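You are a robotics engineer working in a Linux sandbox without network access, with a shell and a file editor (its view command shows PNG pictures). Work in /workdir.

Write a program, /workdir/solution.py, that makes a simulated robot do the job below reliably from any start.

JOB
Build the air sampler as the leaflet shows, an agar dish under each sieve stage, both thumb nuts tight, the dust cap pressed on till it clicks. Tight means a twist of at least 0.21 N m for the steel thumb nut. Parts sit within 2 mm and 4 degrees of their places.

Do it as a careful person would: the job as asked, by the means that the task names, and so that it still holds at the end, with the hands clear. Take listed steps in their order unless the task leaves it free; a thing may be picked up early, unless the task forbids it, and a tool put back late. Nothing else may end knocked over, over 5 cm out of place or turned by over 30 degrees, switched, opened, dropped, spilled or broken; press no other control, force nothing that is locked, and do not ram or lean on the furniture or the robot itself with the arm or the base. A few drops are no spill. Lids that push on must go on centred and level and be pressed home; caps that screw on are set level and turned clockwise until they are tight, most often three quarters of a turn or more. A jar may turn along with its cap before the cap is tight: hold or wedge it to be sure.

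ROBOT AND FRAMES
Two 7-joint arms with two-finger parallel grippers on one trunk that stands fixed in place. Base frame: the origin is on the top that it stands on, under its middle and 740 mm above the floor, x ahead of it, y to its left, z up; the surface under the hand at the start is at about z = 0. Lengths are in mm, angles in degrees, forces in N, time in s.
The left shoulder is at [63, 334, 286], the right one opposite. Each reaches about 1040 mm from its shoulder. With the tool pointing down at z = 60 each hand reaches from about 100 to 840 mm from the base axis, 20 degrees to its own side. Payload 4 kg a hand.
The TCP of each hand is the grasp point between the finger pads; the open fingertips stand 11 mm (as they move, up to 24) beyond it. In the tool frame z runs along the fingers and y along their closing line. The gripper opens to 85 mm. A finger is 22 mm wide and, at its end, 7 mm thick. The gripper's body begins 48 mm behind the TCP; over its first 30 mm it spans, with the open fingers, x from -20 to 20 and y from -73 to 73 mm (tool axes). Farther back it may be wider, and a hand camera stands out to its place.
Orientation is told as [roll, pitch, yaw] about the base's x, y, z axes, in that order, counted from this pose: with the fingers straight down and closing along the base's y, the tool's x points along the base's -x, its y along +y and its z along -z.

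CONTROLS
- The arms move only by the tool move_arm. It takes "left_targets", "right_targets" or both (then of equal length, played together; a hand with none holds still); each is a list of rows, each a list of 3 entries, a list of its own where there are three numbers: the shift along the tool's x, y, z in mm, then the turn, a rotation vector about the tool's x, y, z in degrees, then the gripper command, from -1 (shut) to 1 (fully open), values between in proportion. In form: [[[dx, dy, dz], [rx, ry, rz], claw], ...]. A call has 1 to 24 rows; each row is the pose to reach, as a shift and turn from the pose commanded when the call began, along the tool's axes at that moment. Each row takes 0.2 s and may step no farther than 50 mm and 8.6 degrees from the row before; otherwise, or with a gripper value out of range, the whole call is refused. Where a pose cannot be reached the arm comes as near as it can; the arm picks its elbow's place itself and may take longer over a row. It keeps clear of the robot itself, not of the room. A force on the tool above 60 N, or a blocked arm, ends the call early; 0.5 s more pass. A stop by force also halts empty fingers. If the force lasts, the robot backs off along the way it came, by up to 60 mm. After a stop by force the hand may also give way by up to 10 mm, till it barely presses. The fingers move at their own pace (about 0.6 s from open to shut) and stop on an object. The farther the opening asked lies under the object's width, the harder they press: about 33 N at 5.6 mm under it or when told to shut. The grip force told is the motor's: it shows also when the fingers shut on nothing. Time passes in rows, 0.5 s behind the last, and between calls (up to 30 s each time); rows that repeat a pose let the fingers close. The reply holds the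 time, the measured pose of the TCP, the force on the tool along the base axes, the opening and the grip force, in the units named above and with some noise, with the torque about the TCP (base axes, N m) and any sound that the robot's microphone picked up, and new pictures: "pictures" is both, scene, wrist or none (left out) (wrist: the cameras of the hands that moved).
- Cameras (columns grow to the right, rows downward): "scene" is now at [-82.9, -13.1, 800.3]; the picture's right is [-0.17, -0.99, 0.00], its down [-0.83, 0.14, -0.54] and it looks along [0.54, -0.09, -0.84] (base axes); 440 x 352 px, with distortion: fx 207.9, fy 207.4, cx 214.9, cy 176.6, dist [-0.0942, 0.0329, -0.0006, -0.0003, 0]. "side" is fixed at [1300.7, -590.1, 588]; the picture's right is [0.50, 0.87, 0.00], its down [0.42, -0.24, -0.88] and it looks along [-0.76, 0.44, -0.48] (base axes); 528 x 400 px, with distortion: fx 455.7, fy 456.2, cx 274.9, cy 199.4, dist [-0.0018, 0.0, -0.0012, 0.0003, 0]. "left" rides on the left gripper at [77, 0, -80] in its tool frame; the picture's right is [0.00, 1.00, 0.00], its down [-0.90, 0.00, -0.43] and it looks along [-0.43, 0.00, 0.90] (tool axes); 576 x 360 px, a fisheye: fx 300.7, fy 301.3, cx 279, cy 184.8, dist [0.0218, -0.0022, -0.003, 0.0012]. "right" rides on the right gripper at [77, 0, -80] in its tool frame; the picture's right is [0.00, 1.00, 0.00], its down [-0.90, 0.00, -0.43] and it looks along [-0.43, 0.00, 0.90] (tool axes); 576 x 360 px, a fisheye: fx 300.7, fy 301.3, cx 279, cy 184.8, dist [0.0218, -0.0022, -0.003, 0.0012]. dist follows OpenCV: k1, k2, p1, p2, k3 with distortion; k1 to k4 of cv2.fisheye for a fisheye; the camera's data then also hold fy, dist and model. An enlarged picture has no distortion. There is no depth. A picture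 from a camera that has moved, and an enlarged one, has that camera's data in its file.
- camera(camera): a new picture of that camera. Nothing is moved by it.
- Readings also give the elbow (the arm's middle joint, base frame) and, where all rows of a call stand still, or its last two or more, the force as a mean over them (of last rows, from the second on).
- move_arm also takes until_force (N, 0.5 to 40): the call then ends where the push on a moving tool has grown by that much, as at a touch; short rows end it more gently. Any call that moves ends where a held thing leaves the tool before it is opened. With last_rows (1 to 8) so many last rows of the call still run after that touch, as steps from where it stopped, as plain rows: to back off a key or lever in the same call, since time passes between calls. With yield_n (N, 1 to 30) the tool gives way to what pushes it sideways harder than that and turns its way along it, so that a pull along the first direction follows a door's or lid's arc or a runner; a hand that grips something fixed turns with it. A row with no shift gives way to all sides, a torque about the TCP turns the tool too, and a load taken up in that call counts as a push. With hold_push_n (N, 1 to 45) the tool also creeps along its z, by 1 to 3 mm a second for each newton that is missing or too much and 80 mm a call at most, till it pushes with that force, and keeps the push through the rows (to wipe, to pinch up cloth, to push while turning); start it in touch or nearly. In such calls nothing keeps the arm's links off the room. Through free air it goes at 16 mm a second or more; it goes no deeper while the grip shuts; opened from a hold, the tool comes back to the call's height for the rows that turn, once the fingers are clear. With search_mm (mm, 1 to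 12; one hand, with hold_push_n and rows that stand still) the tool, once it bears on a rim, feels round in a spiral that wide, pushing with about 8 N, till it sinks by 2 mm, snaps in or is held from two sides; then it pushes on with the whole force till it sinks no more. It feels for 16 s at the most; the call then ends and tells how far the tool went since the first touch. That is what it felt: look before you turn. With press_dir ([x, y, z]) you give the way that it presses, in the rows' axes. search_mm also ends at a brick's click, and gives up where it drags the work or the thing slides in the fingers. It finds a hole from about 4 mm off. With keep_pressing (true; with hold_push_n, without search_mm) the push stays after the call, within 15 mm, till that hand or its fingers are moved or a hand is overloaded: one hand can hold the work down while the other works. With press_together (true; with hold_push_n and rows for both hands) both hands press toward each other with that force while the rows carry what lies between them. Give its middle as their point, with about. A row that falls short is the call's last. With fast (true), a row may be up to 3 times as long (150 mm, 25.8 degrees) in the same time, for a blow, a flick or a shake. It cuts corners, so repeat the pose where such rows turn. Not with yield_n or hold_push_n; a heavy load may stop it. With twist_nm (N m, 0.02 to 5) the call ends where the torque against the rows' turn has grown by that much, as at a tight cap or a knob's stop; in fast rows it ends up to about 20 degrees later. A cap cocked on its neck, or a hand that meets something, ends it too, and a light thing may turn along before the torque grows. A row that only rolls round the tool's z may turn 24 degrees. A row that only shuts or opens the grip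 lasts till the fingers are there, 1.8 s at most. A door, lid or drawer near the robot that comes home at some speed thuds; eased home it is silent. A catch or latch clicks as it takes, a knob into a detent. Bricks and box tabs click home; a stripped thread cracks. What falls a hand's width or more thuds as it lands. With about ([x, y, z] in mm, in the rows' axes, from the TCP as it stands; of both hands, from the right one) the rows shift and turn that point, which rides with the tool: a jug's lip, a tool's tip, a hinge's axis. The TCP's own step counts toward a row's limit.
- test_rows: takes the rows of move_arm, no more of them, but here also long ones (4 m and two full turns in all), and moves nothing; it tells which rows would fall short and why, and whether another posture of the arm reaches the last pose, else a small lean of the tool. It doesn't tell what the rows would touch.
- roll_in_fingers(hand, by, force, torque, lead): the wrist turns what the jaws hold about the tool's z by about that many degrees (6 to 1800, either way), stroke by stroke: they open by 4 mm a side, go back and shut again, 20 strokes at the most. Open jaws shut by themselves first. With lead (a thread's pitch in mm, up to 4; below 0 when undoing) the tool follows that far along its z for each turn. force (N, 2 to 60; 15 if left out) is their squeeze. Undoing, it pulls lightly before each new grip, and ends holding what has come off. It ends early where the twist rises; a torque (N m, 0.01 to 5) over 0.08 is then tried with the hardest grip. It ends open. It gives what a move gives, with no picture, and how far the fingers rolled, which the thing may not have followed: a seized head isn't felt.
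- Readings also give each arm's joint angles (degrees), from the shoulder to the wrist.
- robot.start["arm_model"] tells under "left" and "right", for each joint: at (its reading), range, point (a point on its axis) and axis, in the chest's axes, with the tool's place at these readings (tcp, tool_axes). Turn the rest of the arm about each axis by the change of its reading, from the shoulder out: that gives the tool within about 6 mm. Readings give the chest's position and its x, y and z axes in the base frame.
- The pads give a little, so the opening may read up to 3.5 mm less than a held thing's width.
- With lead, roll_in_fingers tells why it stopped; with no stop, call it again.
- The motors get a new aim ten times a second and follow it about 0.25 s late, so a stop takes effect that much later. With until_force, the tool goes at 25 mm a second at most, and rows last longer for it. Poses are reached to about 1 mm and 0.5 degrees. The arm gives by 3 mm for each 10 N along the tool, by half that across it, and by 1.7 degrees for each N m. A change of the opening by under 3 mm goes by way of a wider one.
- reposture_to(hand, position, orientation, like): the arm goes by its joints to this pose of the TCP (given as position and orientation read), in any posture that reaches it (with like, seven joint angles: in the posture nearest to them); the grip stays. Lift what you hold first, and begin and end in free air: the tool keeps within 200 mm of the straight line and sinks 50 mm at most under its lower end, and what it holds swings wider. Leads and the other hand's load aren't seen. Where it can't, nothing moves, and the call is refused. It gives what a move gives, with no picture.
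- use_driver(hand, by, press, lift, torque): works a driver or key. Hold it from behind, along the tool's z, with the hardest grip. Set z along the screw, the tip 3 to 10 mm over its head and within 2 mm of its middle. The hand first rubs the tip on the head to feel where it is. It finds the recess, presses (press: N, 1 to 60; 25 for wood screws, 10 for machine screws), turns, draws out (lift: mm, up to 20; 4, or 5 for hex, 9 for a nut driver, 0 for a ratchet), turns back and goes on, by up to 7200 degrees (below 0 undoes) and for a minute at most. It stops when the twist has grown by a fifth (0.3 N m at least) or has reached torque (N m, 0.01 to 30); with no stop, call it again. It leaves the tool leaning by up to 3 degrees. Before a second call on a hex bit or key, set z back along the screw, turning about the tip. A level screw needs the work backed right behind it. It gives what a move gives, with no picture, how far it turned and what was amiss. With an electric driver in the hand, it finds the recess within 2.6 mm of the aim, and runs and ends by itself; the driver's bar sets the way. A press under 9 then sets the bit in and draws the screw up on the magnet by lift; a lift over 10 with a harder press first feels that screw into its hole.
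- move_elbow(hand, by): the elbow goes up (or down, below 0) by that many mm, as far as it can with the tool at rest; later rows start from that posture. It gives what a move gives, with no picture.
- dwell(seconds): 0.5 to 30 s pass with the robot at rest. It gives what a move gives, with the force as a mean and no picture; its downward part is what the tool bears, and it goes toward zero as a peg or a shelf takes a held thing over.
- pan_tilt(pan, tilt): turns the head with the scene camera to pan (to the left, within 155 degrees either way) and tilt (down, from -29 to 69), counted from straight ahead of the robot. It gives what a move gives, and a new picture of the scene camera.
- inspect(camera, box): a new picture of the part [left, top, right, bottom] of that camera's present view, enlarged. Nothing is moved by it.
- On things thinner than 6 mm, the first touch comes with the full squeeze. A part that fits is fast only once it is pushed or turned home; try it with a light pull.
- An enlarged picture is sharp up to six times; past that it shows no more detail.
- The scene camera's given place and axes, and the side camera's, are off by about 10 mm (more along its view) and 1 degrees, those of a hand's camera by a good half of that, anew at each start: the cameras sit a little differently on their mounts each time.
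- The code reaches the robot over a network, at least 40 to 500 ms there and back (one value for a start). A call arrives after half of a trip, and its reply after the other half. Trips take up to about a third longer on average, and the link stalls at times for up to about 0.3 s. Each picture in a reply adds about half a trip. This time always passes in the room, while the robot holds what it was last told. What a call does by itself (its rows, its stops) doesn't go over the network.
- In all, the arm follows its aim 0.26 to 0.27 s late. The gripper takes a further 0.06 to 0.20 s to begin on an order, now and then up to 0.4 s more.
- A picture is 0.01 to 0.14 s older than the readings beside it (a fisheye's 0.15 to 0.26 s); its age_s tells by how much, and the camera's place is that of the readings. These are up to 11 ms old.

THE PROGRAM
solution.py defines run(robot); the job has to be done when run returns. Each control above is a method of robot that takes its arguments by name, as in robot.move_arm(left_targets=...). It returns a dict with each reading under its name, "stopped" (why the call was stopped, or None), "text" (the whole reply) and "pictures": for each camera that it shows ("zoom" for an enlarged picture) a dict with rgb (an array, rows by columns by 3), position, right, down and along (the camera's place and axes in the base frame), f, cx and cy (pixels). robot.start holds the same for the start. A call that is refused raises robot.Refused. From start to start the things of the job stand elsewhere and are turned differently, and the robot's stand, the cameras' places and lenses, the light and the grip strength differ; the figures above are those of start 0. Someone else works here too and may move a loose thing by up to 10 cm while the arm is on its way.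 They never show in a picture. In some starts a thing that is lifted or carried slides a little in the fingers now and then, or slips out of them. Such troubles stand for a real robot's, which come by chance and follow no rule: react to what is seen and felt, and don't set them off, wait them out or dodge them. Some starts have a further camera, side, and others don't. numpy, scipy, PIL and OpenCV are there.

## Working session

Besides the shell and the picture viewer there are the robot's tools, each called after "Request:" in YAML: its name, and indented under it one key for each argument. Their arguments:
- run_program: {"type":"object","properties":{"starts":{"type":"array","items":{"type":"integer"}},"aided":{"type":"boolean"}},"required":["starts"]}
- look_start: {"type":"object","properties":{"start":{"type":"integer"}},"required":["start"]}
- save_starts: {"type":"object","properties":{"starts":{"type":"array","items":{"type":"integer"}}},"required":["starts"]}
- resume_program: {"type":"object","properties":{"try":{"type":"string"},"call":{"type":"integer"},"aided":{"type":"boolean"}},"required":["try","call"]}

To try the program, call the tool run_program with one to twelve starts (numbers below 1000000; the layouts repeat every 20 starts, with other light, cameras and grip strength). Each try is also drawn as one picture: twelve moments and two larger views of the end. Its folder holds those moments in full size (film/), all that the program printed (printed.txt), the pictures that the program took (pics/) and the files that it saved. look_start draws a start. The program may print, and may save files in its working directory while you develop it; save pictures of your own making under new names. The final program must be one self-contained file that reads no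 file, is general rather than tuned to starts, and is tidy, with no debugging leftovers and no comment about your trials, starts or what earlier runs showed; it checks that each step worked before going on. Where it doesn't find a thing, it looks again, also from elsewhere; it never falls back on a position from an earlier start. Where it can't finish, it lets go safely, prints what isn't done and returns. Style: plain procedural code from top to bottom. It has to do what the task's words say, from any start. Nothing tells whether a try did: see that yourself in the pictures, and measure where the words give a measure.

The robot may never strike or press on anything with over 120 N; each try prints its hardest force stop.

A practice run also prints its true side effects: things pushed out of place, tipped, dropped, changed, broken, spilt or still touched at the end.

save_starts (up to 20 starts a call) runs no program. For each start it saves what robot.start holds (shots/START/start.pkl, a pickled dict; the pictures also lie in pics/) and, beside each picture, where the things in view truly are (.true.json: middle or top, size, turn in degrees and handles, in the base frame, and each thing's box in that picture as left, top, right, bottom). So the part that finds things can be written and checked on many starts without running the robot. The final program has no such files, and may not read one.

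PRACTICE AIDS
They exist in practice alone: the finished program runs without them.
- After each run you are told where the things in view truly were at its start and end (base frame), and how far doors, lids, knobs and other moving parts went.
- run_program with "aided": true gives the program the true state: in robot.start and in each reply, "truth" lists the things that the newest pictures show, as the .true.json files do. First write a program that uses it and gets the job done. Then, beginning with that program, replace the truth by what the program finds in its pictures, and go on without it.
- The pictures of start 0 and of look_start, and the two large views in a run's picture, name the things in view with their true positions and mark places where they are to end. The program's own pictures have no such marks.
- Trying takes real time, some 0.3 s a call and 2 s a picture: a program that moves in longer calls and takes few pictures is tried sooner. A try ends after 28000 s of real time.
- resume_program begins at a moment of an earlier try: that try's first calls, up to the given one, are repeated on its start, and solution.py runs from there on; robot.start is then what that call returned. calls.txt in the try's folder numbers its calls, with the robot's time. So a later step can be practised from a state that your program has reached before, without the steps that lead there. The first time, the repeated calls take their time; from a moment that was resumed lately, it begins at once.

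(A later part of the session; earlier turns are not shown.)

View /workdir/dev/a.png

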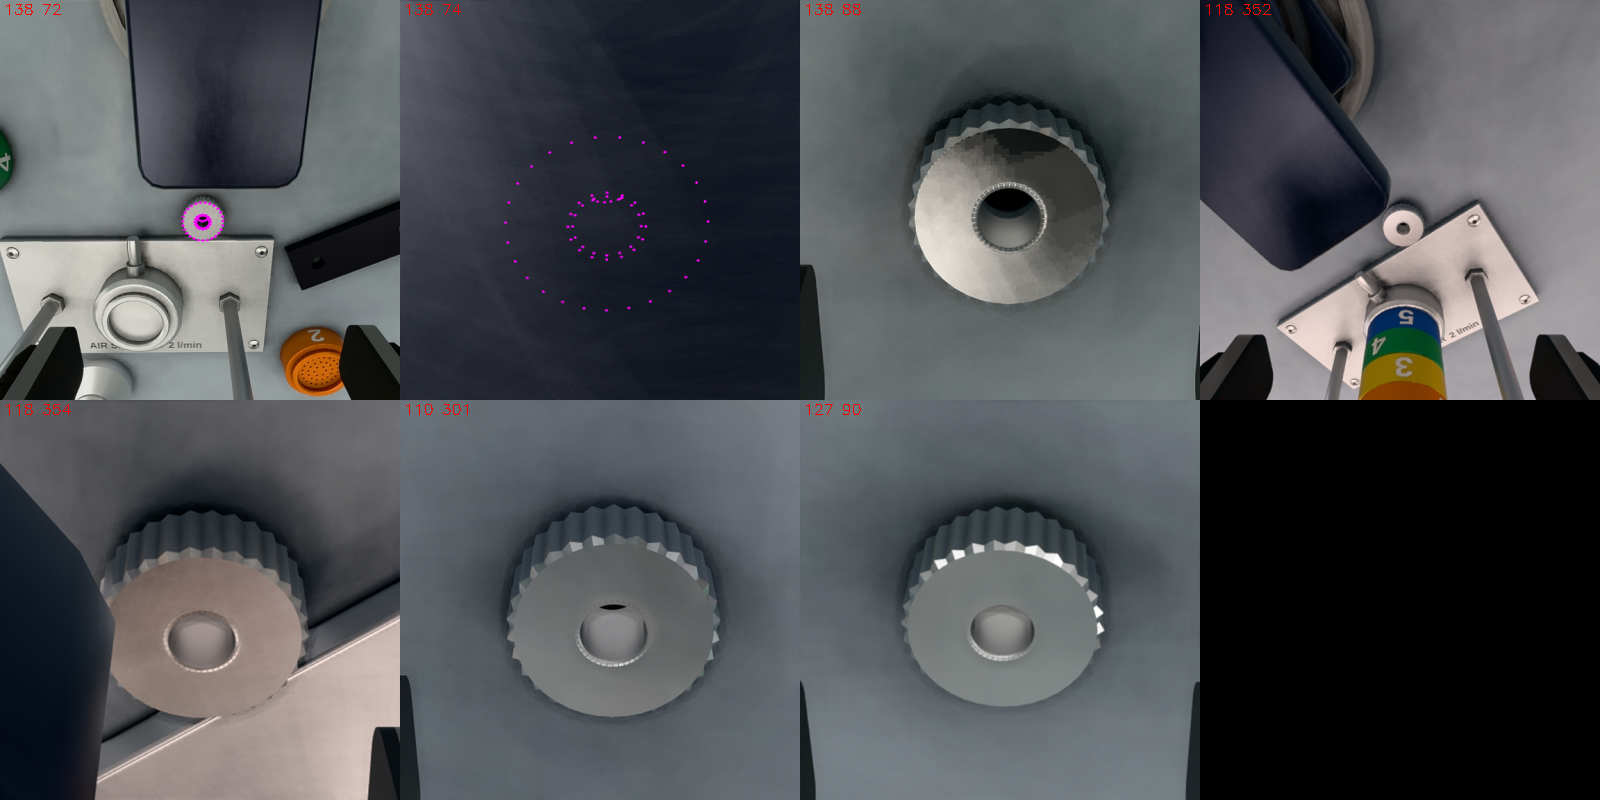

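```bash
cd /workdir/dev; wc -l src/*.py; cat src/10_head.py src/20_geom.py
```

```text
  104 src/10_head.py
  229 src/20_geom.py
  265 src/30_move.py
  489 src/40_see.py
  295 src/50_stock.py
  224 src/60_handle.py
  249 src/70_build.py
   58 src/90_run.py
 1913 total
"""Builds the air sampler: dishes and sieve stages, inlet cone, yoke, thumb nuts, dust cap.

Lengths are in mm and angles in degrees. A pose of a hand is [x, y, z, heading, lean]: the TCP,
the compass direction of the hand's camera, and how far the fingers lean out in that direction.
A place of a thing is [x, y, z, yaw, tip_x, tip_y]: the middle of its underside, its turn about
the vertical, and how far it is tipped about the base's x and y.
"""
from collections import namedtuple
from itertools import islice, product
from types import SimpleNamespace

import cv2
import numpy as np
from scipy.optimize import least_squares
from scipy.spatial import Delaunay
from scipy.spatial.transform import Rotation

HANDS = ("left", "right")
SIDE = {"left": 1, "right": -1}
SHOULDER = {"left": np.array([60.0, 330.0, 286.0]), "right": np.array([60.0, -330.0, 286.0])}
UPPER_ARM, FOREARM, WRIST_TO_TCP = 420.8, 314.3, 309.4
TOOL_DOWN = np.diag([-1.0, 1.0, -1.0])
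CAMERA_IN_TOOL = np.array([77.0, 0.0, -80.0])
CAMERA_PITCH = 25.5
LOOK_BACK = 115.0
AMPLE_ROOM, TIGHT_ROOM = 22.0, 8.0
RIGHTING_LEAN, LEAST_LEAN = 58.0, -38.0
UP = np.array([0.0, 0.0, 1.0, 0.0, 0.0])
ALONG_X, ALONG_Y, ALONG_Z, ABOUT_Z = np.eye(6)[:4]

# The steps of the leaflet, from the base upward.
COLOURS = ("blue", "green", "yellow", "orange", "red")
STEPS = [name for colour in COLOURS for name in ("dish", colour)] + ["cone", "yoke", "nut", "nut", "cap"]

# The sampler's base: its plate, the seat of the first stage, and the two tie rods.
PLATE_HALF, PLATE_TOP = (95.0, 50.0), 8.0
SEAT_Z, SPIGOT, STAGE_PITCH = 30.0, 5.0, 21.0
ROD_OFFSET, COLLAR_Z, NUT_Z, STUD_Z = 65.0, 165.5, 175.5, 184.0
SEATED_TWIST, TIGHT_TWIST, FIRM_TWIST = 0.1, 0.21, 0.33

# Per kind of part: outer radius, height, width between the pads, the fingertips' height above its underside
# as a rule and in a cramped spot, half of its straight length, and the least support that shows it.
Kind = namedtuple("Kind", "radius height width grip high_grip half_length least")
KINDS = {
    "dish": Kind(17.5, 13.0, 35.0, 6.5, 8.0, 0.0, 0.55),
    "stage": Kind(27.0, 26.0, 54.0, 4.0, 10.0, 0.0, 0.42),
    "cone": Kind(27.0, 56.0, 16.0, 33.0, 33.0, 0.0, 0.45),
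    "yoke": Kind(17.0, 10.0, 34.0, 1.8, 5.0, 82.0, 0.45),
    "nut": Kind(14.0, 15.0, 28.0, 3.0, 10.0, 0.0, 0.55),
    "cap": Kind(12.0, 16.0, 23.5, 3.0, 10.0, 0.0, 0.5),
}

# Round things in section, over the top and back underneath: each corner's radius, height, and how clearly it shows.
SECTIONS = {
    "dish": [(0, 10, 0), (15.8, 10, 0), (16.4, 9.2, 1), (16.47, 12.8, 1), (17.5, 12.8, 1), (17.47, 0.4, 1),
             (16.6, 0, 1), (0, 0, 0)],
    "stage": [(0, 21, 0), (18.06, 21, 0.5), (18.06, 25, 1), (19, 26, 1), (21.8, 26, 1), (22.8, 25, 1), (22.8, 21, 0.5),
              (26.2, 21, 0), (26.7, 20.5, 1), (26.7, 0.1, 1), (24.2, 0, 0.5), (23.2, 0.9, 1), (23.2, 16.5, 1), (0, 16.5, 0)],
    "seat": [(0, 30, 0), (18.06, 30, 0.5), (18.06, 33.9, 1), (19, 35, 1), (21.9, 35.1, 1), (22.9, 34.1, 1), (22.9, 30, 0.5),
             (27.7, 30.2, 1), (30.8, 26.8, 1), (30.8, 8, 0.5), (0, 8, 0)],
    "cone": [(5.4, 30, 0), (5.4, 55, 1), (5.9, 56, 1), (7, 56, 1), (7.95, 55, 1), (8, 30, 0.5), (13.95, 30, 1),
             (26.85, 12, 1), (26.8, 0, 1), (24.2, 0, 1), (23.2, 0.9, 0.5), (23.2, 8, 0), (20.8, 8, 1)],
    "cap": [(0, 16, 0), (11, 16, 1), (11.8, 14.8, 1), (11.75, 0.2, 1), (8.8, 0, 1), (8.1, 0.8, 0.5), (8.1, 12, 0.5), (0, 12, 0)],
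    "nut": [(4.4, 14.7, 1), (5, 14.8, 1), (12.96, 14.9, 1), (13.85, 14, 0), (13.85, 5, 0), (12.96, 3.9, 1), (8.3, 3.9, 0),
            (8.3, 0, 1), (5.1, 0, 1), (4.45, 1.1, 1)],
}
# Oblong things as half length, half width and height, and the circles by which round ones are sought.
OBLONGS = {"yoke": (81.65, 16.9, 10.0), "base": (94.45, 49.45, 7.0)}
TOP_RINGS = {
    "dish": [(16.5, 13.0), (17.5, 13.0)],
    "stage": [(18.1, 25.0), (19.0, 26.0), (21.8, 26.0), (22.8, 25.0), (26.5, 21.0)],
    "cone": [(14.0, 30.0), (5.5, 56.0), (7.5, 56.0)],
    "nut": [(13.2, 15.0), (4.5, 15.0)],
    "cap": [(11.4, 16.0)],
    "upturned dish": [(16.6, 13.0), (17.5, 13.0)],
    "upturned stage": [(23.2, 25.0), (26.7, 26.0)],
    "upturned nut": [(13.2, 11.0), (8.3, 15.0), (4.8, 15.0)],
    "upturned cap": [(8.5, 16.0), (11.75, 16.0)],
}

STAGE_HUES = {"blue": 215.0, "green": 140.0, "yellow": 52.0, "orange": 27.0, "red": 2.0}
# The coloured drawings on the leaflet: colour, and place along and up its leaning sheet.
LEAFLET_SPOTS = (("blue", -33, 228), ("green", 101, 228), ("yellow", -168, 139), ("orange", -33, 140), ("red", 102, 140))
LEAFLET_SLOPE = 63.0
BENCH_TINT = np.array([0.92, 1.0, 1.05])
FAINT_EDGE = 5.0
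EDGE_ERROR = 0.2
CLEAR_SUPPORT = 0.45

S = SimpleNamespace()


class Setback(Exception):
    """A step went wrong in a way that allows another attempt."""


class Blocked(Setback):
    """No clear way was found, and nothing has moved."""


class Hopeless(Exception):
    """Further attempts are of no use."""


# ---------------------------------------------------------------- geometry and arm model

def wrap(angle):
    return (np.asarray(angle) + 180.0) % 360.0 - 180.0


def compass(angle):
    """Level unit vectors in the given directions."""
    angle = np.radians(angle)
    return np.stack([np.cos(angle), np.sin(angle), np.zeros_like(angle)], -1)


def bearing(vector):
    return np.degrees(np.arctan2(vector[..., 1], vector[..., 0]))


def rotation(vector):
    return cv2.Rodrigues(np.radians(np.array(vector, float)))[0]


def turn_between(axes, other):
    """The rotation vector, along the first axes, that turns them into the other."""
    return Rotation.from_matrix(axes.T @ other).as_rotvec(degrees=True)


def place_at(x, y, z=0.0, yaw=0.0):
    return np.array([x, y, z, yaw, 0.0, 0.0])


def place_axes(place):
    return rotation([place[4], place[5], 0.0]) @ rotation([0.0, 0.0, place[3]])


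def placed(points, place):
    return place[:3] + points @ place_axes(place).T


def tool_axes(pose):
    """The tool's x, y and z as columns, for one pose or for many."""
    out, lean = compass(pose[..., 3]), np.radians(pose[..., 4:5])
    x = out * np.cos(lean) + UP[:3] * np.sin(lean)
    z = out * np.sin(lean) - UP[:3] * np.cos(lean)
    return np.stack([x, np.cross(z, x), z], -1)


def fingertip(opening):
    """How far the fingertips stand beyond the TCP: they swing forward as they close."""
    return np.sqrt(57.5 ** 2 - (opening / 2 - 5.5) ** 2) - 33.0


def posture(hand, poses):
    """The elbow-up posture for each pose, and whether it keeps away from the arm's limits."""
    axes = tool_axes(poses)
    x, z = axes[..., 0], axes[..., 2]
    reach = poses[..., :3] - WRIST_TO_TCP * z - SHOULDER[hand]
    radius, span = np.hypot(reach[..., 0], reach[..., 1]), np.linalg.norm(reach, axis=-1)
    bend = np.arccos(np.clip((span ** 2 - UPPER_ARM ** 2 - FOREARM ** 2) / (2 * UPPER_ARM * FOREARM), -1, 1))
    lift = np.arctan2(radius, reach[..., 2]) - np.arctan2(FOREARM * np.sin(bend), UPPER_ARM + FOREARM * np.cos(bend))
    swing = bearing(reach)
    out, across = compass(swing), compass(swing + 90)
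    forearm = out * np.sin(lift + bend)[..., None] + UP[:3] * np.cos(lift + bend)[..., None]
    under = np.cross(across, forearm)
    z_under, z_across = (z * under).sum(-1), (z * across).sum(-1)
    sign = np.where(z_under < 0, -1.0, 1.0)
    roll = np.arctan2(sign * z_across, sign * z_under)
    flex = sign * np.degrees(np.arccos(np.clip((z * forearm).sum(-1), -1, 1)))
    hinge = across * np.cos(roll)[..., None] - under * np.sin(roll)[..., None]
    twist = np.degrees(np.arctan2((x * hinge).sum(-1), (x * np.cross(z, hinge)).sum(-1)))
    in_plane = np.abs(z_across) < 0.2
    turned = np.abs(np.where(in_plane, wrap(poses[..., 3] - swing), twist))
    slack = np.min([(radius - 90) / 20, (span - 250) / 8, (731 - span) / 4, (116 - np.abs(flex)) / 8,
                    (168 - turned) / 13, (160 - np.abs(swing)) / 10,
                    np.maximum((0.28 - np.abs(z_across)) / 0.1, z_under / 0.15)], axis=0)
    mirror = -SIDE[hand]
    joints = np.stack([mirror * swing, np.degrees(lift), 0 * swing, np.degrees(bend),
                       -mirror * np.degrees(roll), flex, mirror * twist], -1)
    elbow = SHOULDER[hand] + UPPER_ARM * (out * np.sin(lift)[..., None] + UP[:3] * np.cos(lift)[..., None])
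    return SimpleNamespace(good=slack > 1, passable=slack > 0, joints=joints, elbow=elbow,
                           wrist=reach + SHOULDER[hand], span=span, turned=turned)


def to_polar(hand, pose):
    """A pose as the wrist's radius and swing about the shoulder, height, relative heading and lean."""
    reach = pose[:3] - WRIST_TO_TCP * tool_axes(pose)[:, 2] - SHOULDER[hand]
    swing = bearing(reach)
    return np.array([np.hypot(reach[0], reach[1]), swing, pose[2], wrap(pose[3] - swing), pose[4]])


def from_polar(hand, polar):
    heading, lean = polar[..., 1] + polar[..., 3], polar[..., 4]
    flat = (SHOULDER[hand] + polar[..., :1] * compass(polar[..., 1])
            + WRIST_TO_TCP * np.sin(np.radians(lean))[..., None] * compass(heading))
    return np.stack([flat[..., 0], flat[..., 1], polar[..., 2], heading, lean], -1)


# ---------------------------------------------------------------- obstacles

def lattice(low, high, step=12.0):
    """Spheres of radius 0 that fill a box."""
    ticks = [np.linspace(a, b, int(np.ceil(abs(b - a) / step)) + 1) for a, b in zip(low, high)]
    return np.stack(np.meshgrid(*ticks, [0.0]), -1).reshape(-1, 4)


def hand_spheres(opening):
    """The hand as spheres [x, y, z, radius] in the tool frame."""
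    half, tip = opening / 2, fingertip(opening)
    finger = [lattice((-11, half, tip), (11, half + 7, tip)),
              lattice((-11, half, tip - 30), (11, half + 14, tip - 6))]
    for share in np.linspace(0, 1, 5):
        z, outer = (1 - share) * (tip - 39) - share * 92, (1 - share) * (half + 31) + share * 68
        finger += [lattice((-15, outer, z), (15, outer, z), 15), lattice((-20, outer - 30, z), (20, outer - 15, z), 20)]
    finger = np.vstack(finger)
    wrist = [[0, 0, -110, 40], [0, 0, -135, 41]] + [[0, 0, z, 48] for z in np.linspace(-170, -WRIST_TO_TCP, 5)]
    return np.vstack([finger, finger * [1, -1, 1, 1], wrist,
                      lattice((-20, -22, -48), (20, 22, -48), 15),
                      lattice((-54, -15, -120), (-34, 15, -80), 20),
                      lattice((60, -14, -120), (98, 14, -80), 20),
                      lattice((36, -46, -165), (78, 46, -143), 22)])


def load_spheres(held):
    """The held part's underside as spheres in the tool frame."""
    kind = KINDS[held.part.kind]
    if kind.half_length:
        rim = lattice((-kind.half_length, -kind.radius, 0), (kind.half_length, kind.radius, 0))[:, :3]
    else:
        rim = np.vstack([kind.radius * compass(np.arange(0, 360, 22.5)), [[0, 0, 0]]])
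    return np.c_[held.origin + rim @ held.axes.T, np.zeros(len(rim))]


def column(centre, radius, top, bottom=-50.0):
    """An upright obstacle: x, y, yaw, half length, half width, rounding, bottom, top."""
    return [centre[0], centre[1], 0.0, 0.0, 0.0, radius, bottom, top]


def block(centre, yaw, half_length, half_width, top, bottom=-50.0):
    return [centre[0], centre[1], yaw, half_length, half_width, 0.0, bottom, top]


def rod_places():
    return [S.base[:3] + sign * ROD_OFFSET * compass(S.base[3]) for sign in (1, -1)]


def part_obstacles(part, bottom=-50.0):
    kind, place = KINDS[part.kind], part.place
    if kind.half_length:
        return [block(place, place[3], kind.half_length, kind.radius, place[2] + kind.height, bottom)]
    if part.kind == "cone":
        return [column(place, radius, place[2] + top, bottom) for radius, top in ((27, 20), (21, 30), (8, 56))]
    return [column(place, kind.radius, place[2] + kind.height, bottom)]


def leaflet_obstacles():
    back = compass(S.leaflet[3] + 90)
    return [block(S.leaflet[:3] + back * (depth + 200) / 2, S.leaflet[3], 225, (215 - depth) / 2, 2 * depth + 30)
            for depth in range(0, 135, 15)]


def outer_side_open(hand):
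    """The leaflet has its back to the wall; the arm on that side must not swing outward."""
    return S.leaflet is not None and SIDE[hand] * compass(S.leaflet[3] + 90)[1] < 0.5


def rest_pose(hand):
    swing = SIDE[hand] * (50.0 if outer_side_open(hand) else -14.0)
    return from_polar(hand, np.array([290.0, swing, 420.0, 0.0, 0.0]))


def obstacles(hand, skip=(), other_parked=False):
    """All that is known to stand in this hand's way, but for the parts to skip."""
    found = [column((0, 0), 54, 48), block((-27, 0), 0, 95, 28, 102), column((-85, 0), 80, 900, 720)]
    found += [column((-10 - 0.13 * (z - 50), 0), 28, z + 100, z) for z in range(100, 800, 100)]
    for other in HANDS:
        found += [column(SHOULDER[other], 49, 200), column(SHOULDER[other], 75, 345, 200)]
        if not outer_side_open(other):
            found.append(block((0, SIDE[other] * 900), 0, 2000, 495, 2000))
        if other != hand:
            pose = rest_pose(other) if other_parked else S.aim[other]
            arm = posture(other, pose)
            found.append(column(pose, 100, pose[2] + 350, pose[2] - 30))
            links = np.vstack([np.linspace(SHOULDER[other], arm.elbow, 6), np.linspace(arm.elbow, arm.wrist, 5)])
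            found += [column(point, 65, point[2] + 65, point[2] - 65) for point in links]
    if S.leaflet is None:
        return np.array(found + [block((0, 0), 0, 2000, 2000, 280)])
    found += leaflet_obstacles()
    if S.base is None:
        return np.array(found + [block((0, 0), 0, 2000, 2000, STUD_Z + 20)])
    found += [block(S.base, S.base[3], *PLATE_HALF, PLATE_TOP + 0.5), column(S.base, 32, SEAT_Z),
              column(S.base, 23, SEAT_Z + SPIGOT), block(S.base, S.base[3], 6, 56, 24)]
    found += [column(placed(np.array([x, y, 0]), S.base), 6, PLATE_TOP + 3) for x, y in product((-86, 86), (-41, 41))]
    for rod in rod_places():
        found += [column(rod, 8, COLLAR_Z), column(rod, 4, STUD_Z)]
    for part in S.parts + [S.stray]:
        if part is not None and not any(part is other for other in skip):
            found += part_obstacles(part, part.place[2] - 3 if part.fitted else -50.0)
    return np.array(found)


def distances(points, things):
    """Signed distances of points (rows) from obstacles (columns)."""
    things = things.astype(np.float32)
    points = points.astype(np.float32)
    cos, sin = np.cos(np.radians(things[:, 2])), np.sin(np.radians(things[:, 2]))
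    dx, dy, z = points[:, :1] - things[:, 0], points[:, 1:2] - things[:, 1], points[:, 2:3]
    along = np.maximum(np.abs(dx * cos + dy * sin) - things[:, 3], 0)
    across = np.maximum(np.abs(dy * cos - dx * sin) - things[:, 4], 0)
    level = np.sqrt(along ** 2 + across ** 2) - things[:, 5]
    upright = np.maximum(z - things[:, 7], things[:, 6] - z)
    return np.maximum(level, upright)


def clearance(hand, poses, opening, things, held=None):
    """For each pose, the least gap (up to 40 mm) between the arm with its load and the obstacles."""
    spheres = hand_spheres(opening)
    if held is not None:
        spheres = np.vstack([spheres, load_spheres(held)])
    arm = posture(hand, poses)
    shares = np.linspace(0.2, 1.0, 5)[:, None]
    radii = np.r_[spheres[:, 3], np.full(len(shares), 55.0)]
    behind_fingers = np.r_[spheres[:, 2] < -45, np.ones(len(shares), bool)]
    gaps = np.empty(len(poses))
    for i, (pose, axes) in enumerate(zip(poses, tool_axes(poses))):
        points = np.vstack([pose[:3] + spheres[:, :3] @ axes.T, arm.wrist[i] + shares * (arm.elbow[i] - arm.wrist[i])])
        near = things[distances(np.vstack([pose[:3] - 70 * axes[:, 2], arm.wrist[i], points[-3], points[-1]]), things).min(0) < 175]
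        gap = (distances(points, near) - radii[:, None]).min() if len(near) else 40.0
        gaps[i] = min(40.0, gap, (points[:, 2] - radii)[behind_fingers].min())
    return gaps
```

```bash
cd /workdir/dev; cat src/30_move.py
```

```text
# ---------------------------------------------------------------- moving

def note(reply):
    S.reading.update({key: value for key, value in reply.items() if key != "pictures"})
    S.clicked = S.clicked or any(sound in str(reply.get("heard")) for sound in ("snap", "click"))
    return reply


def measured(hand):
    """The TCP and the tool's axes as last read."""
    turn = Rotation.from_euler("xyz", S.reading[hand + "_orientation"], degrees=True)
    return np.array(S.reading[hand + "_position"], float), turn.as_matrix() @ TOOL_DOWN


def measured_pose(hand):
    position, axes = measured(hand)
    heading = bearing(axes[:, 1]) + 90
    lean = np.degrees(np.arctan2(axes[:, 2] @ compass(heading), -axes[2, 2]))
    return np.r_[position, heading, lean]


def take_aim_from_reading(hand):
    """After a stop the commanded pose is unknown: the measured one stands in for it."""
    S.aim[hand], S.aim_axes[hand], S.rests[hand] = measured_pose(hand), measured(hand)[1], 1


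def trim_aim(hand):
    """The arm comes to rest a little beside its commanded pose, so one reading only nudges the estimate of it."""
    S.rests[hand] = min(S.rests[hand] + 1, 5)
    position, axes = measured(hand)
    S.aim[hand][:3] += (position - S.aim[hand][:3]) / S.rests[hand]
    S.aim_axes[hand] = S.aim_axes[hand] @ rotation(turn_between(S.aim_axes[hand], axes) / S.rests[hand])


def arrived(hand):
    position, axes = measured(hand)
    return np.linalg.norm(position - S.aim[hand][:3]) < 6 and np.linalg.norm(turn_between(axes, S.aim_axes[hand])) < 4


def hold_as_placed(hand, part, place):
    position, axes = measured(hand)
    S.held[hand] = SimpleNamespace(part=part, origin=(place[:3] - position) @ axes, axes=axes.T @ place_axes(place))


def held_place(hand):
    held, (position, axes) = S.held[hand], measured(hand)
    turned = axes @ held.axes
    upright = turned[:, 2]
    return np.r_[position + axes @ held.origin, bearing(turned[:, 0]), np.degrees(np.arcsin([-upright[1], upright[0]]))]


def check_hold(hand, reply, way):
    """Should the held part have left the fingers, notes where: some rows back on the way that the hand came."""
    if S.held[hand] is None:
        return
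    part, width = S.held[hand].part, reply[hand + "_gripper_width"]
    if width < 0.7 * KINDS[part.kind].width:
        way = np.array(way)[:, :3] - measured(hand)[0]
        part.place = held_place(hand) + np.r_[way[max(np.linalg.norm(way, axis=1).argmin() - 3, 0)], 0.0, 0.0, 0.0]
        S.held[hand], S.stray = None, part
        raise Setback(f"the {part.name} has slipped out of the fingers")
    if part.kind == "stage" and width < KINDS["stage"].width - 6 and S.held[hand].origin[2] < fingertip(width) + 15:
        S.held[hand].origin[2] = fingertip(width) + 22
        raise Setback(f"the {part.name} stage has slid down and hangs by its rim")


def follow(hand, poses, opening=None, **options):
    """Plays the poses as rows. Gives the last reply; a stop leaves the remaining rows out."""
    if opening is not None:
        S.opening[hand] = float(np.clip(opening, 0, 85))
    poses, way, claw = list(poses), [S.aim[hand], *poses], S.opening[hand] / 42.5 - 1
    while True:
        rows, origin, axes = [], S.aim[hand][:3], S.aim_axes[hand]
        while poses and len(rows) < 24:
            turn = turn_between(axes, tool_axes(poses[0]))
            if np.linalg.norm(turn) > 160:
                break
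            S.aim[hand] = np.array(poses.pop(0))
            rows.append([(axes.T @ (S.aim[hand][:3] - origin)).tolist(), turn.tolist(), claw])
        S.aim_axes[hand] = tool_axes(S.aim[hand])
        reply = note(S.robot.move_arm(**{hand + "_targets": rows}, **options))
        if reply["stopped"]:
            take_aim_from_reading(hand)
        check_hold(hand, reply, way)
        if reply["stopped"] or not poses or not arrived(hand):
            return reply


def paced(curve, speed=45.0):
    """Rows along a finely sampled curve of poses, easing in and out."""
    steps = np.diff(curve, axis=0)
    effort = np.maximum(np.linalg.norm(steps[:, :3], axis=1) / speed, np.hypot(steps[:, 3], steps[:, 4]) / 7.8)
    length = np.r_[0, np.cumsum(effort + 1e-9)]
    pace = np.ones(int(np.ceil(length[-1])) + 1)
    pace[[0, -1]] = 0.5
    marks = np.cumsum(pace) / pace.sum() * length[-1]
    return np.stack([np.interp(marks, length, values) for values in curve.T], -1)


def line(start, end, speed=45.0):
    end = np.r_[end[:3], start[3] + wrap(end[3] - start[3]), end[4]]
    return paced(np.linspace(start, end, 2), speed)


def sweep(hand, poses, opening=None):
    """Plays poses that are expected to touch nothing, and comes to rest."""
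    reply = follow(hand, list(poses) + [poses[-1]], opening)
    if reply["stopped"]:
        raise Setback(f"the {hand} arm was stopped: {reply['stopped']}")
    if not arrived(hand):
        take_aim_from_reading(hand)
        raise Setback(f"the {hand} hand fell short of its goal")
    trim_aim(hand)


def glide(hand, pose, opening=None, speed=45.0):
    sweep(hand, line(S.aim[hand], pose, speed), opening)


def settle(hand, pose, within=0.5):
    """Goes to a pose exactly. The joints stick, and a dwindling circle round the pose frees them."""
    glide(hand, pose, speed=10.0)
    circle = np.c_[np.linspace(2.2, 0, 13)[:, None] * compass(np.arange(13) * 90.0), np.zeros((13, 2))]
    for _ in range(4):
        if np.linalg.norm(measured(hand)[0][:2] - pose[:2]) < within:
            break
        sweep(hand, pose + circle)


def feel_along(hand, pose, force, speed=5.0):
    """Straight to a pose, ending early at a touch. Tells whether it touched."""
    speed = max(speed, np.linalg.norm(pose[:3] - S.aim[hand][:3]) / 22)
    return bool(follow(hand, line(S.aim[hand], pose, speed), until_force=force)["stopped"])


def set_fingers(hand, opening):
    return follow(hand, [S.aim[hand]] * 3, opening)


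def routes(hand, goal):
    """Ways to the goal that rise, swing about the shoulder and sink; the short, low ones first."""
    start, end = to_polar(hand, S.aim[hand]), to_polar(hand, goal)
    floor = max(start[2], end[2])
    heights = [floor] + [z for z in (110, 150, 200, 240, 280, 330, 390) if abs(z - floor) > 15 and z > min(start[2], end[2])]
    options = []
    for height in heights:
        first, last = np.r_[start[:2], height, start[3:]], np.r_[end[:2], height, end[3:]]
        vias = [[], [np.r_[first[:3], last[3:]]], [np.r_[last[:3], first[3:]]],
                [np.r_[first[:3], 0, first[4]], np.r_[last[:3], 0, last[4]]]]
        for radius in (170, 270, 420, 560):
            vias.append([np.r_[radius, (first[1:] + last[1:]) / 2]])
            for heading in (first[3], last[3], 0.0):
                vias.append([np.r_[radius, first[1:3], heading, first[4]], np.r_[radius, last[1:3], heading, last[4]]])
        ways = [(0, [first, *via, last]) for via in vias] + [(60, [first]), (60, [last])]
        for handicap, corners in ways:
            corners = [start, *corners, end]
            legs = [paced(from_polar(hand, np.linspace(a, b, 16)))
                    for a, b in zip(corners, corners[1:]) if np.abs(a - b).max() > 1e-6]
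            path = np.vstack(legs + [goal])
            options.append((len(path) + handicap + 0.04 * height + 60 * (height < floor), path))
    return [path for _, path in sorted(options, key=lambda option: option[0])]


def plan_route(hand, goal, opening):
    """The best route with ample room, else a tight one in shorter rows, else None. Near its ends it may have less room."""
    things, held = obstacles(hand), S.held[hand]
    ends = np.array([S.aim[hand], goal])
    end_gaps = clearance(hand, ends, opening, things, held)
    for room, path in product((AMPLE_ROOM, TIGHT_ROOM), routes(hand, goal)):
        fine = np.repeat(path, 2, axis=0)[:-1]
        fine[1::2] += np.c_[np.diff(path[:, :3], axis=0), wrap(np.diff(path[:, 3:], axis=0))] / 2
        from_ends = np.linalg.norm(fine[:, None, :2] - ends[:, :2], axis=2)
        turned = np.abs(wrap(fine[:, None, 3] - ends[:, 3]))
        wanted = np.minimum(room, (end_gaps - 3 + (0.1 * from_ends + 0.2 * turned) * room / AMPLE_ROOM).min(1))
        leaving = np.linalg.norm(fine[:, :3] - ends[0, :3], axis=1) + turned[:, 0] < 20
        if (posture(hand, fine).passable | leaving).all() and all(
                (clearance(hand, fine[rows], opening, things, held) >= wanted[rows]).all()
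                for rows in (slice(0, None, 6), slice(None))):
            return path if room == AMPLE_ROOM else fine
    return None


def reposture(hand, pose):
    """Goes to a pose by the joints, with the elbow up."""
    orientation = Rotation.from_matrix(tool_axes(pose) @ TOOL_DOWN).as_euler("xyz", degrees=True)
    reply = note(S.robot.reposture_to(hand=hand, position=pose[:3].tolist(), orientation=orientation.tolist(),
                                      like=posture(hand, pose).joints.tolist()))
    S.aim[hand], S.aim_axes[hand], S.rests[hand] = np.array(pose), tool_axes(pose), 5
    if reply["stopped"]:
        take_aim_from_reading(hand)
        raise Setback(f"the {hand} arm was stopped: {reply['stopped']}")


def raise_elbow(hand, drift):
    """The arm lets its elbow drift sideways; the planning counts on it being up."""
    wanted = posture(hand, S.aim[hand]).elbow
    if np.linalg.norm(wanted - S.reading[hand + "_elbow"]) > drift:
        note(S.robot.move_elbow(hand=hand, by=float(max(wanted[2] - S.reading[hand + "_elbow"][2], 10.0))))


def take_route(hand, goal, opening=None):
    """Takes the hand to a pose round all that is known to be in the way. By the wall, the elbow is watched closely."""
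    if opening is None:
        opening = S.opening[hand]
    path = plan_route(hand, goal, S.reading[hand + "_gripper_width"] if S.held[hand] else max(opening, S.opening[hand]))
    if path is None:
        raise Blocked(f"no clear way for the {hand} hand")
    pieces, drift = (1, 110.0) if outer_side_open(hand) else (1 + len(path) // 4, 35.0)
    for piece in np.array_split(path, pieces):
        sweep(hand, piece, opening)
        raise_elbow(hand, drift)


def travel(hand, goal, opening=None):
    """Takes a route to the pose. If that has turned the upper arm right round, it is turned back high up."""
    take_route(hand, goal, opening)
    if S.held[hand] is None and abs(S.reading[hand + "_joint angles"][2]) > 100:
        high = from_polar(hand, np.array([330.0, np.clip(to_polar(hand, goal)[1], -65, 65), 420.0, 0.0, 0.0]))
        if plan_route(hand, high, S.opening[hand]) is not None:
            take_route(hand, high)
            reposture(hand, high)
            take_route(hand, goal)


def park(hand):
    if np.linalg.norm(S.aim[hand][:3] - rest_pose(hand)[:3]) > 5:
        travel(hand, rest_pose(hand))


def viewpoints(hand, target, ranges, leans=(-15, 0, 12, 25, 40, 55)):
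    """Poses that have the target near the middle of the hand camera's picture."""
    grid = np.stack(np.meshgrid(np.arange(0.0, 360, 15), leans, ranges), -1).reshape(-1, 3)
    poses = np.c_[np.zeros((len(grid), 3)), grid[:, :2]]
    slant = np.radians(grid[:, 1:2] - CAMERA_PITCH + 4)
    sight = compass(grid[:, 0]) * np.sin(slant) - UP[:3] * np.cos(slant)
    poses[:, :3] = target[:3] - grid[:, 2:] * sight - tool_axes(poses) @ CAMERA_IN_TOOL
    arm = posture(hand, poses)
    keep = arm.good & (arm.turned < 135) & (np.abs(arm.joints[:, 5]) < 100)
    return poses[keep], np.degrees(np.abs(slant[keep, 0])), grid[keep, 2]


def go_and_view(hand, target, ranges, heading=None, lean=0.0):
    """Moves to a clear viewpoint of the target: a steep one near by, or the nearest to a heading and lean."""
    poses, slants, spans = viewpoints(hand, target, ranges)
    if not len(poses):
        return False
    here = to_polar(hand, S.aim[hand])
    turns = np.array([abs(to_polar(hand, pose)[3] - here[3]) for pose in poses])
    costs = slants + 0.08 * spans + 0.1 * turns + 0.03 * np.linalg.norm(poses[:, :3] - S.aim[hand][:3], axis=1)
    if heading is not None:
        costs = np.abs(wrap(poses[:, 3] - heading)) + 0.7 * np.abs(poses[:, 4] - lean) + 0.2 * spans
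    things, tries = obstacles(hand), 0
    for pose in poses[np.argsort(costs)]:
        if clearance(hand, pose[None], 85.0, things)[0] < 24:
            continue
        try:
            travel(hand, pose, 85.0)
            return True
        except Setback:
            tries += 1
            if tries == 4:
                break
    return False
```

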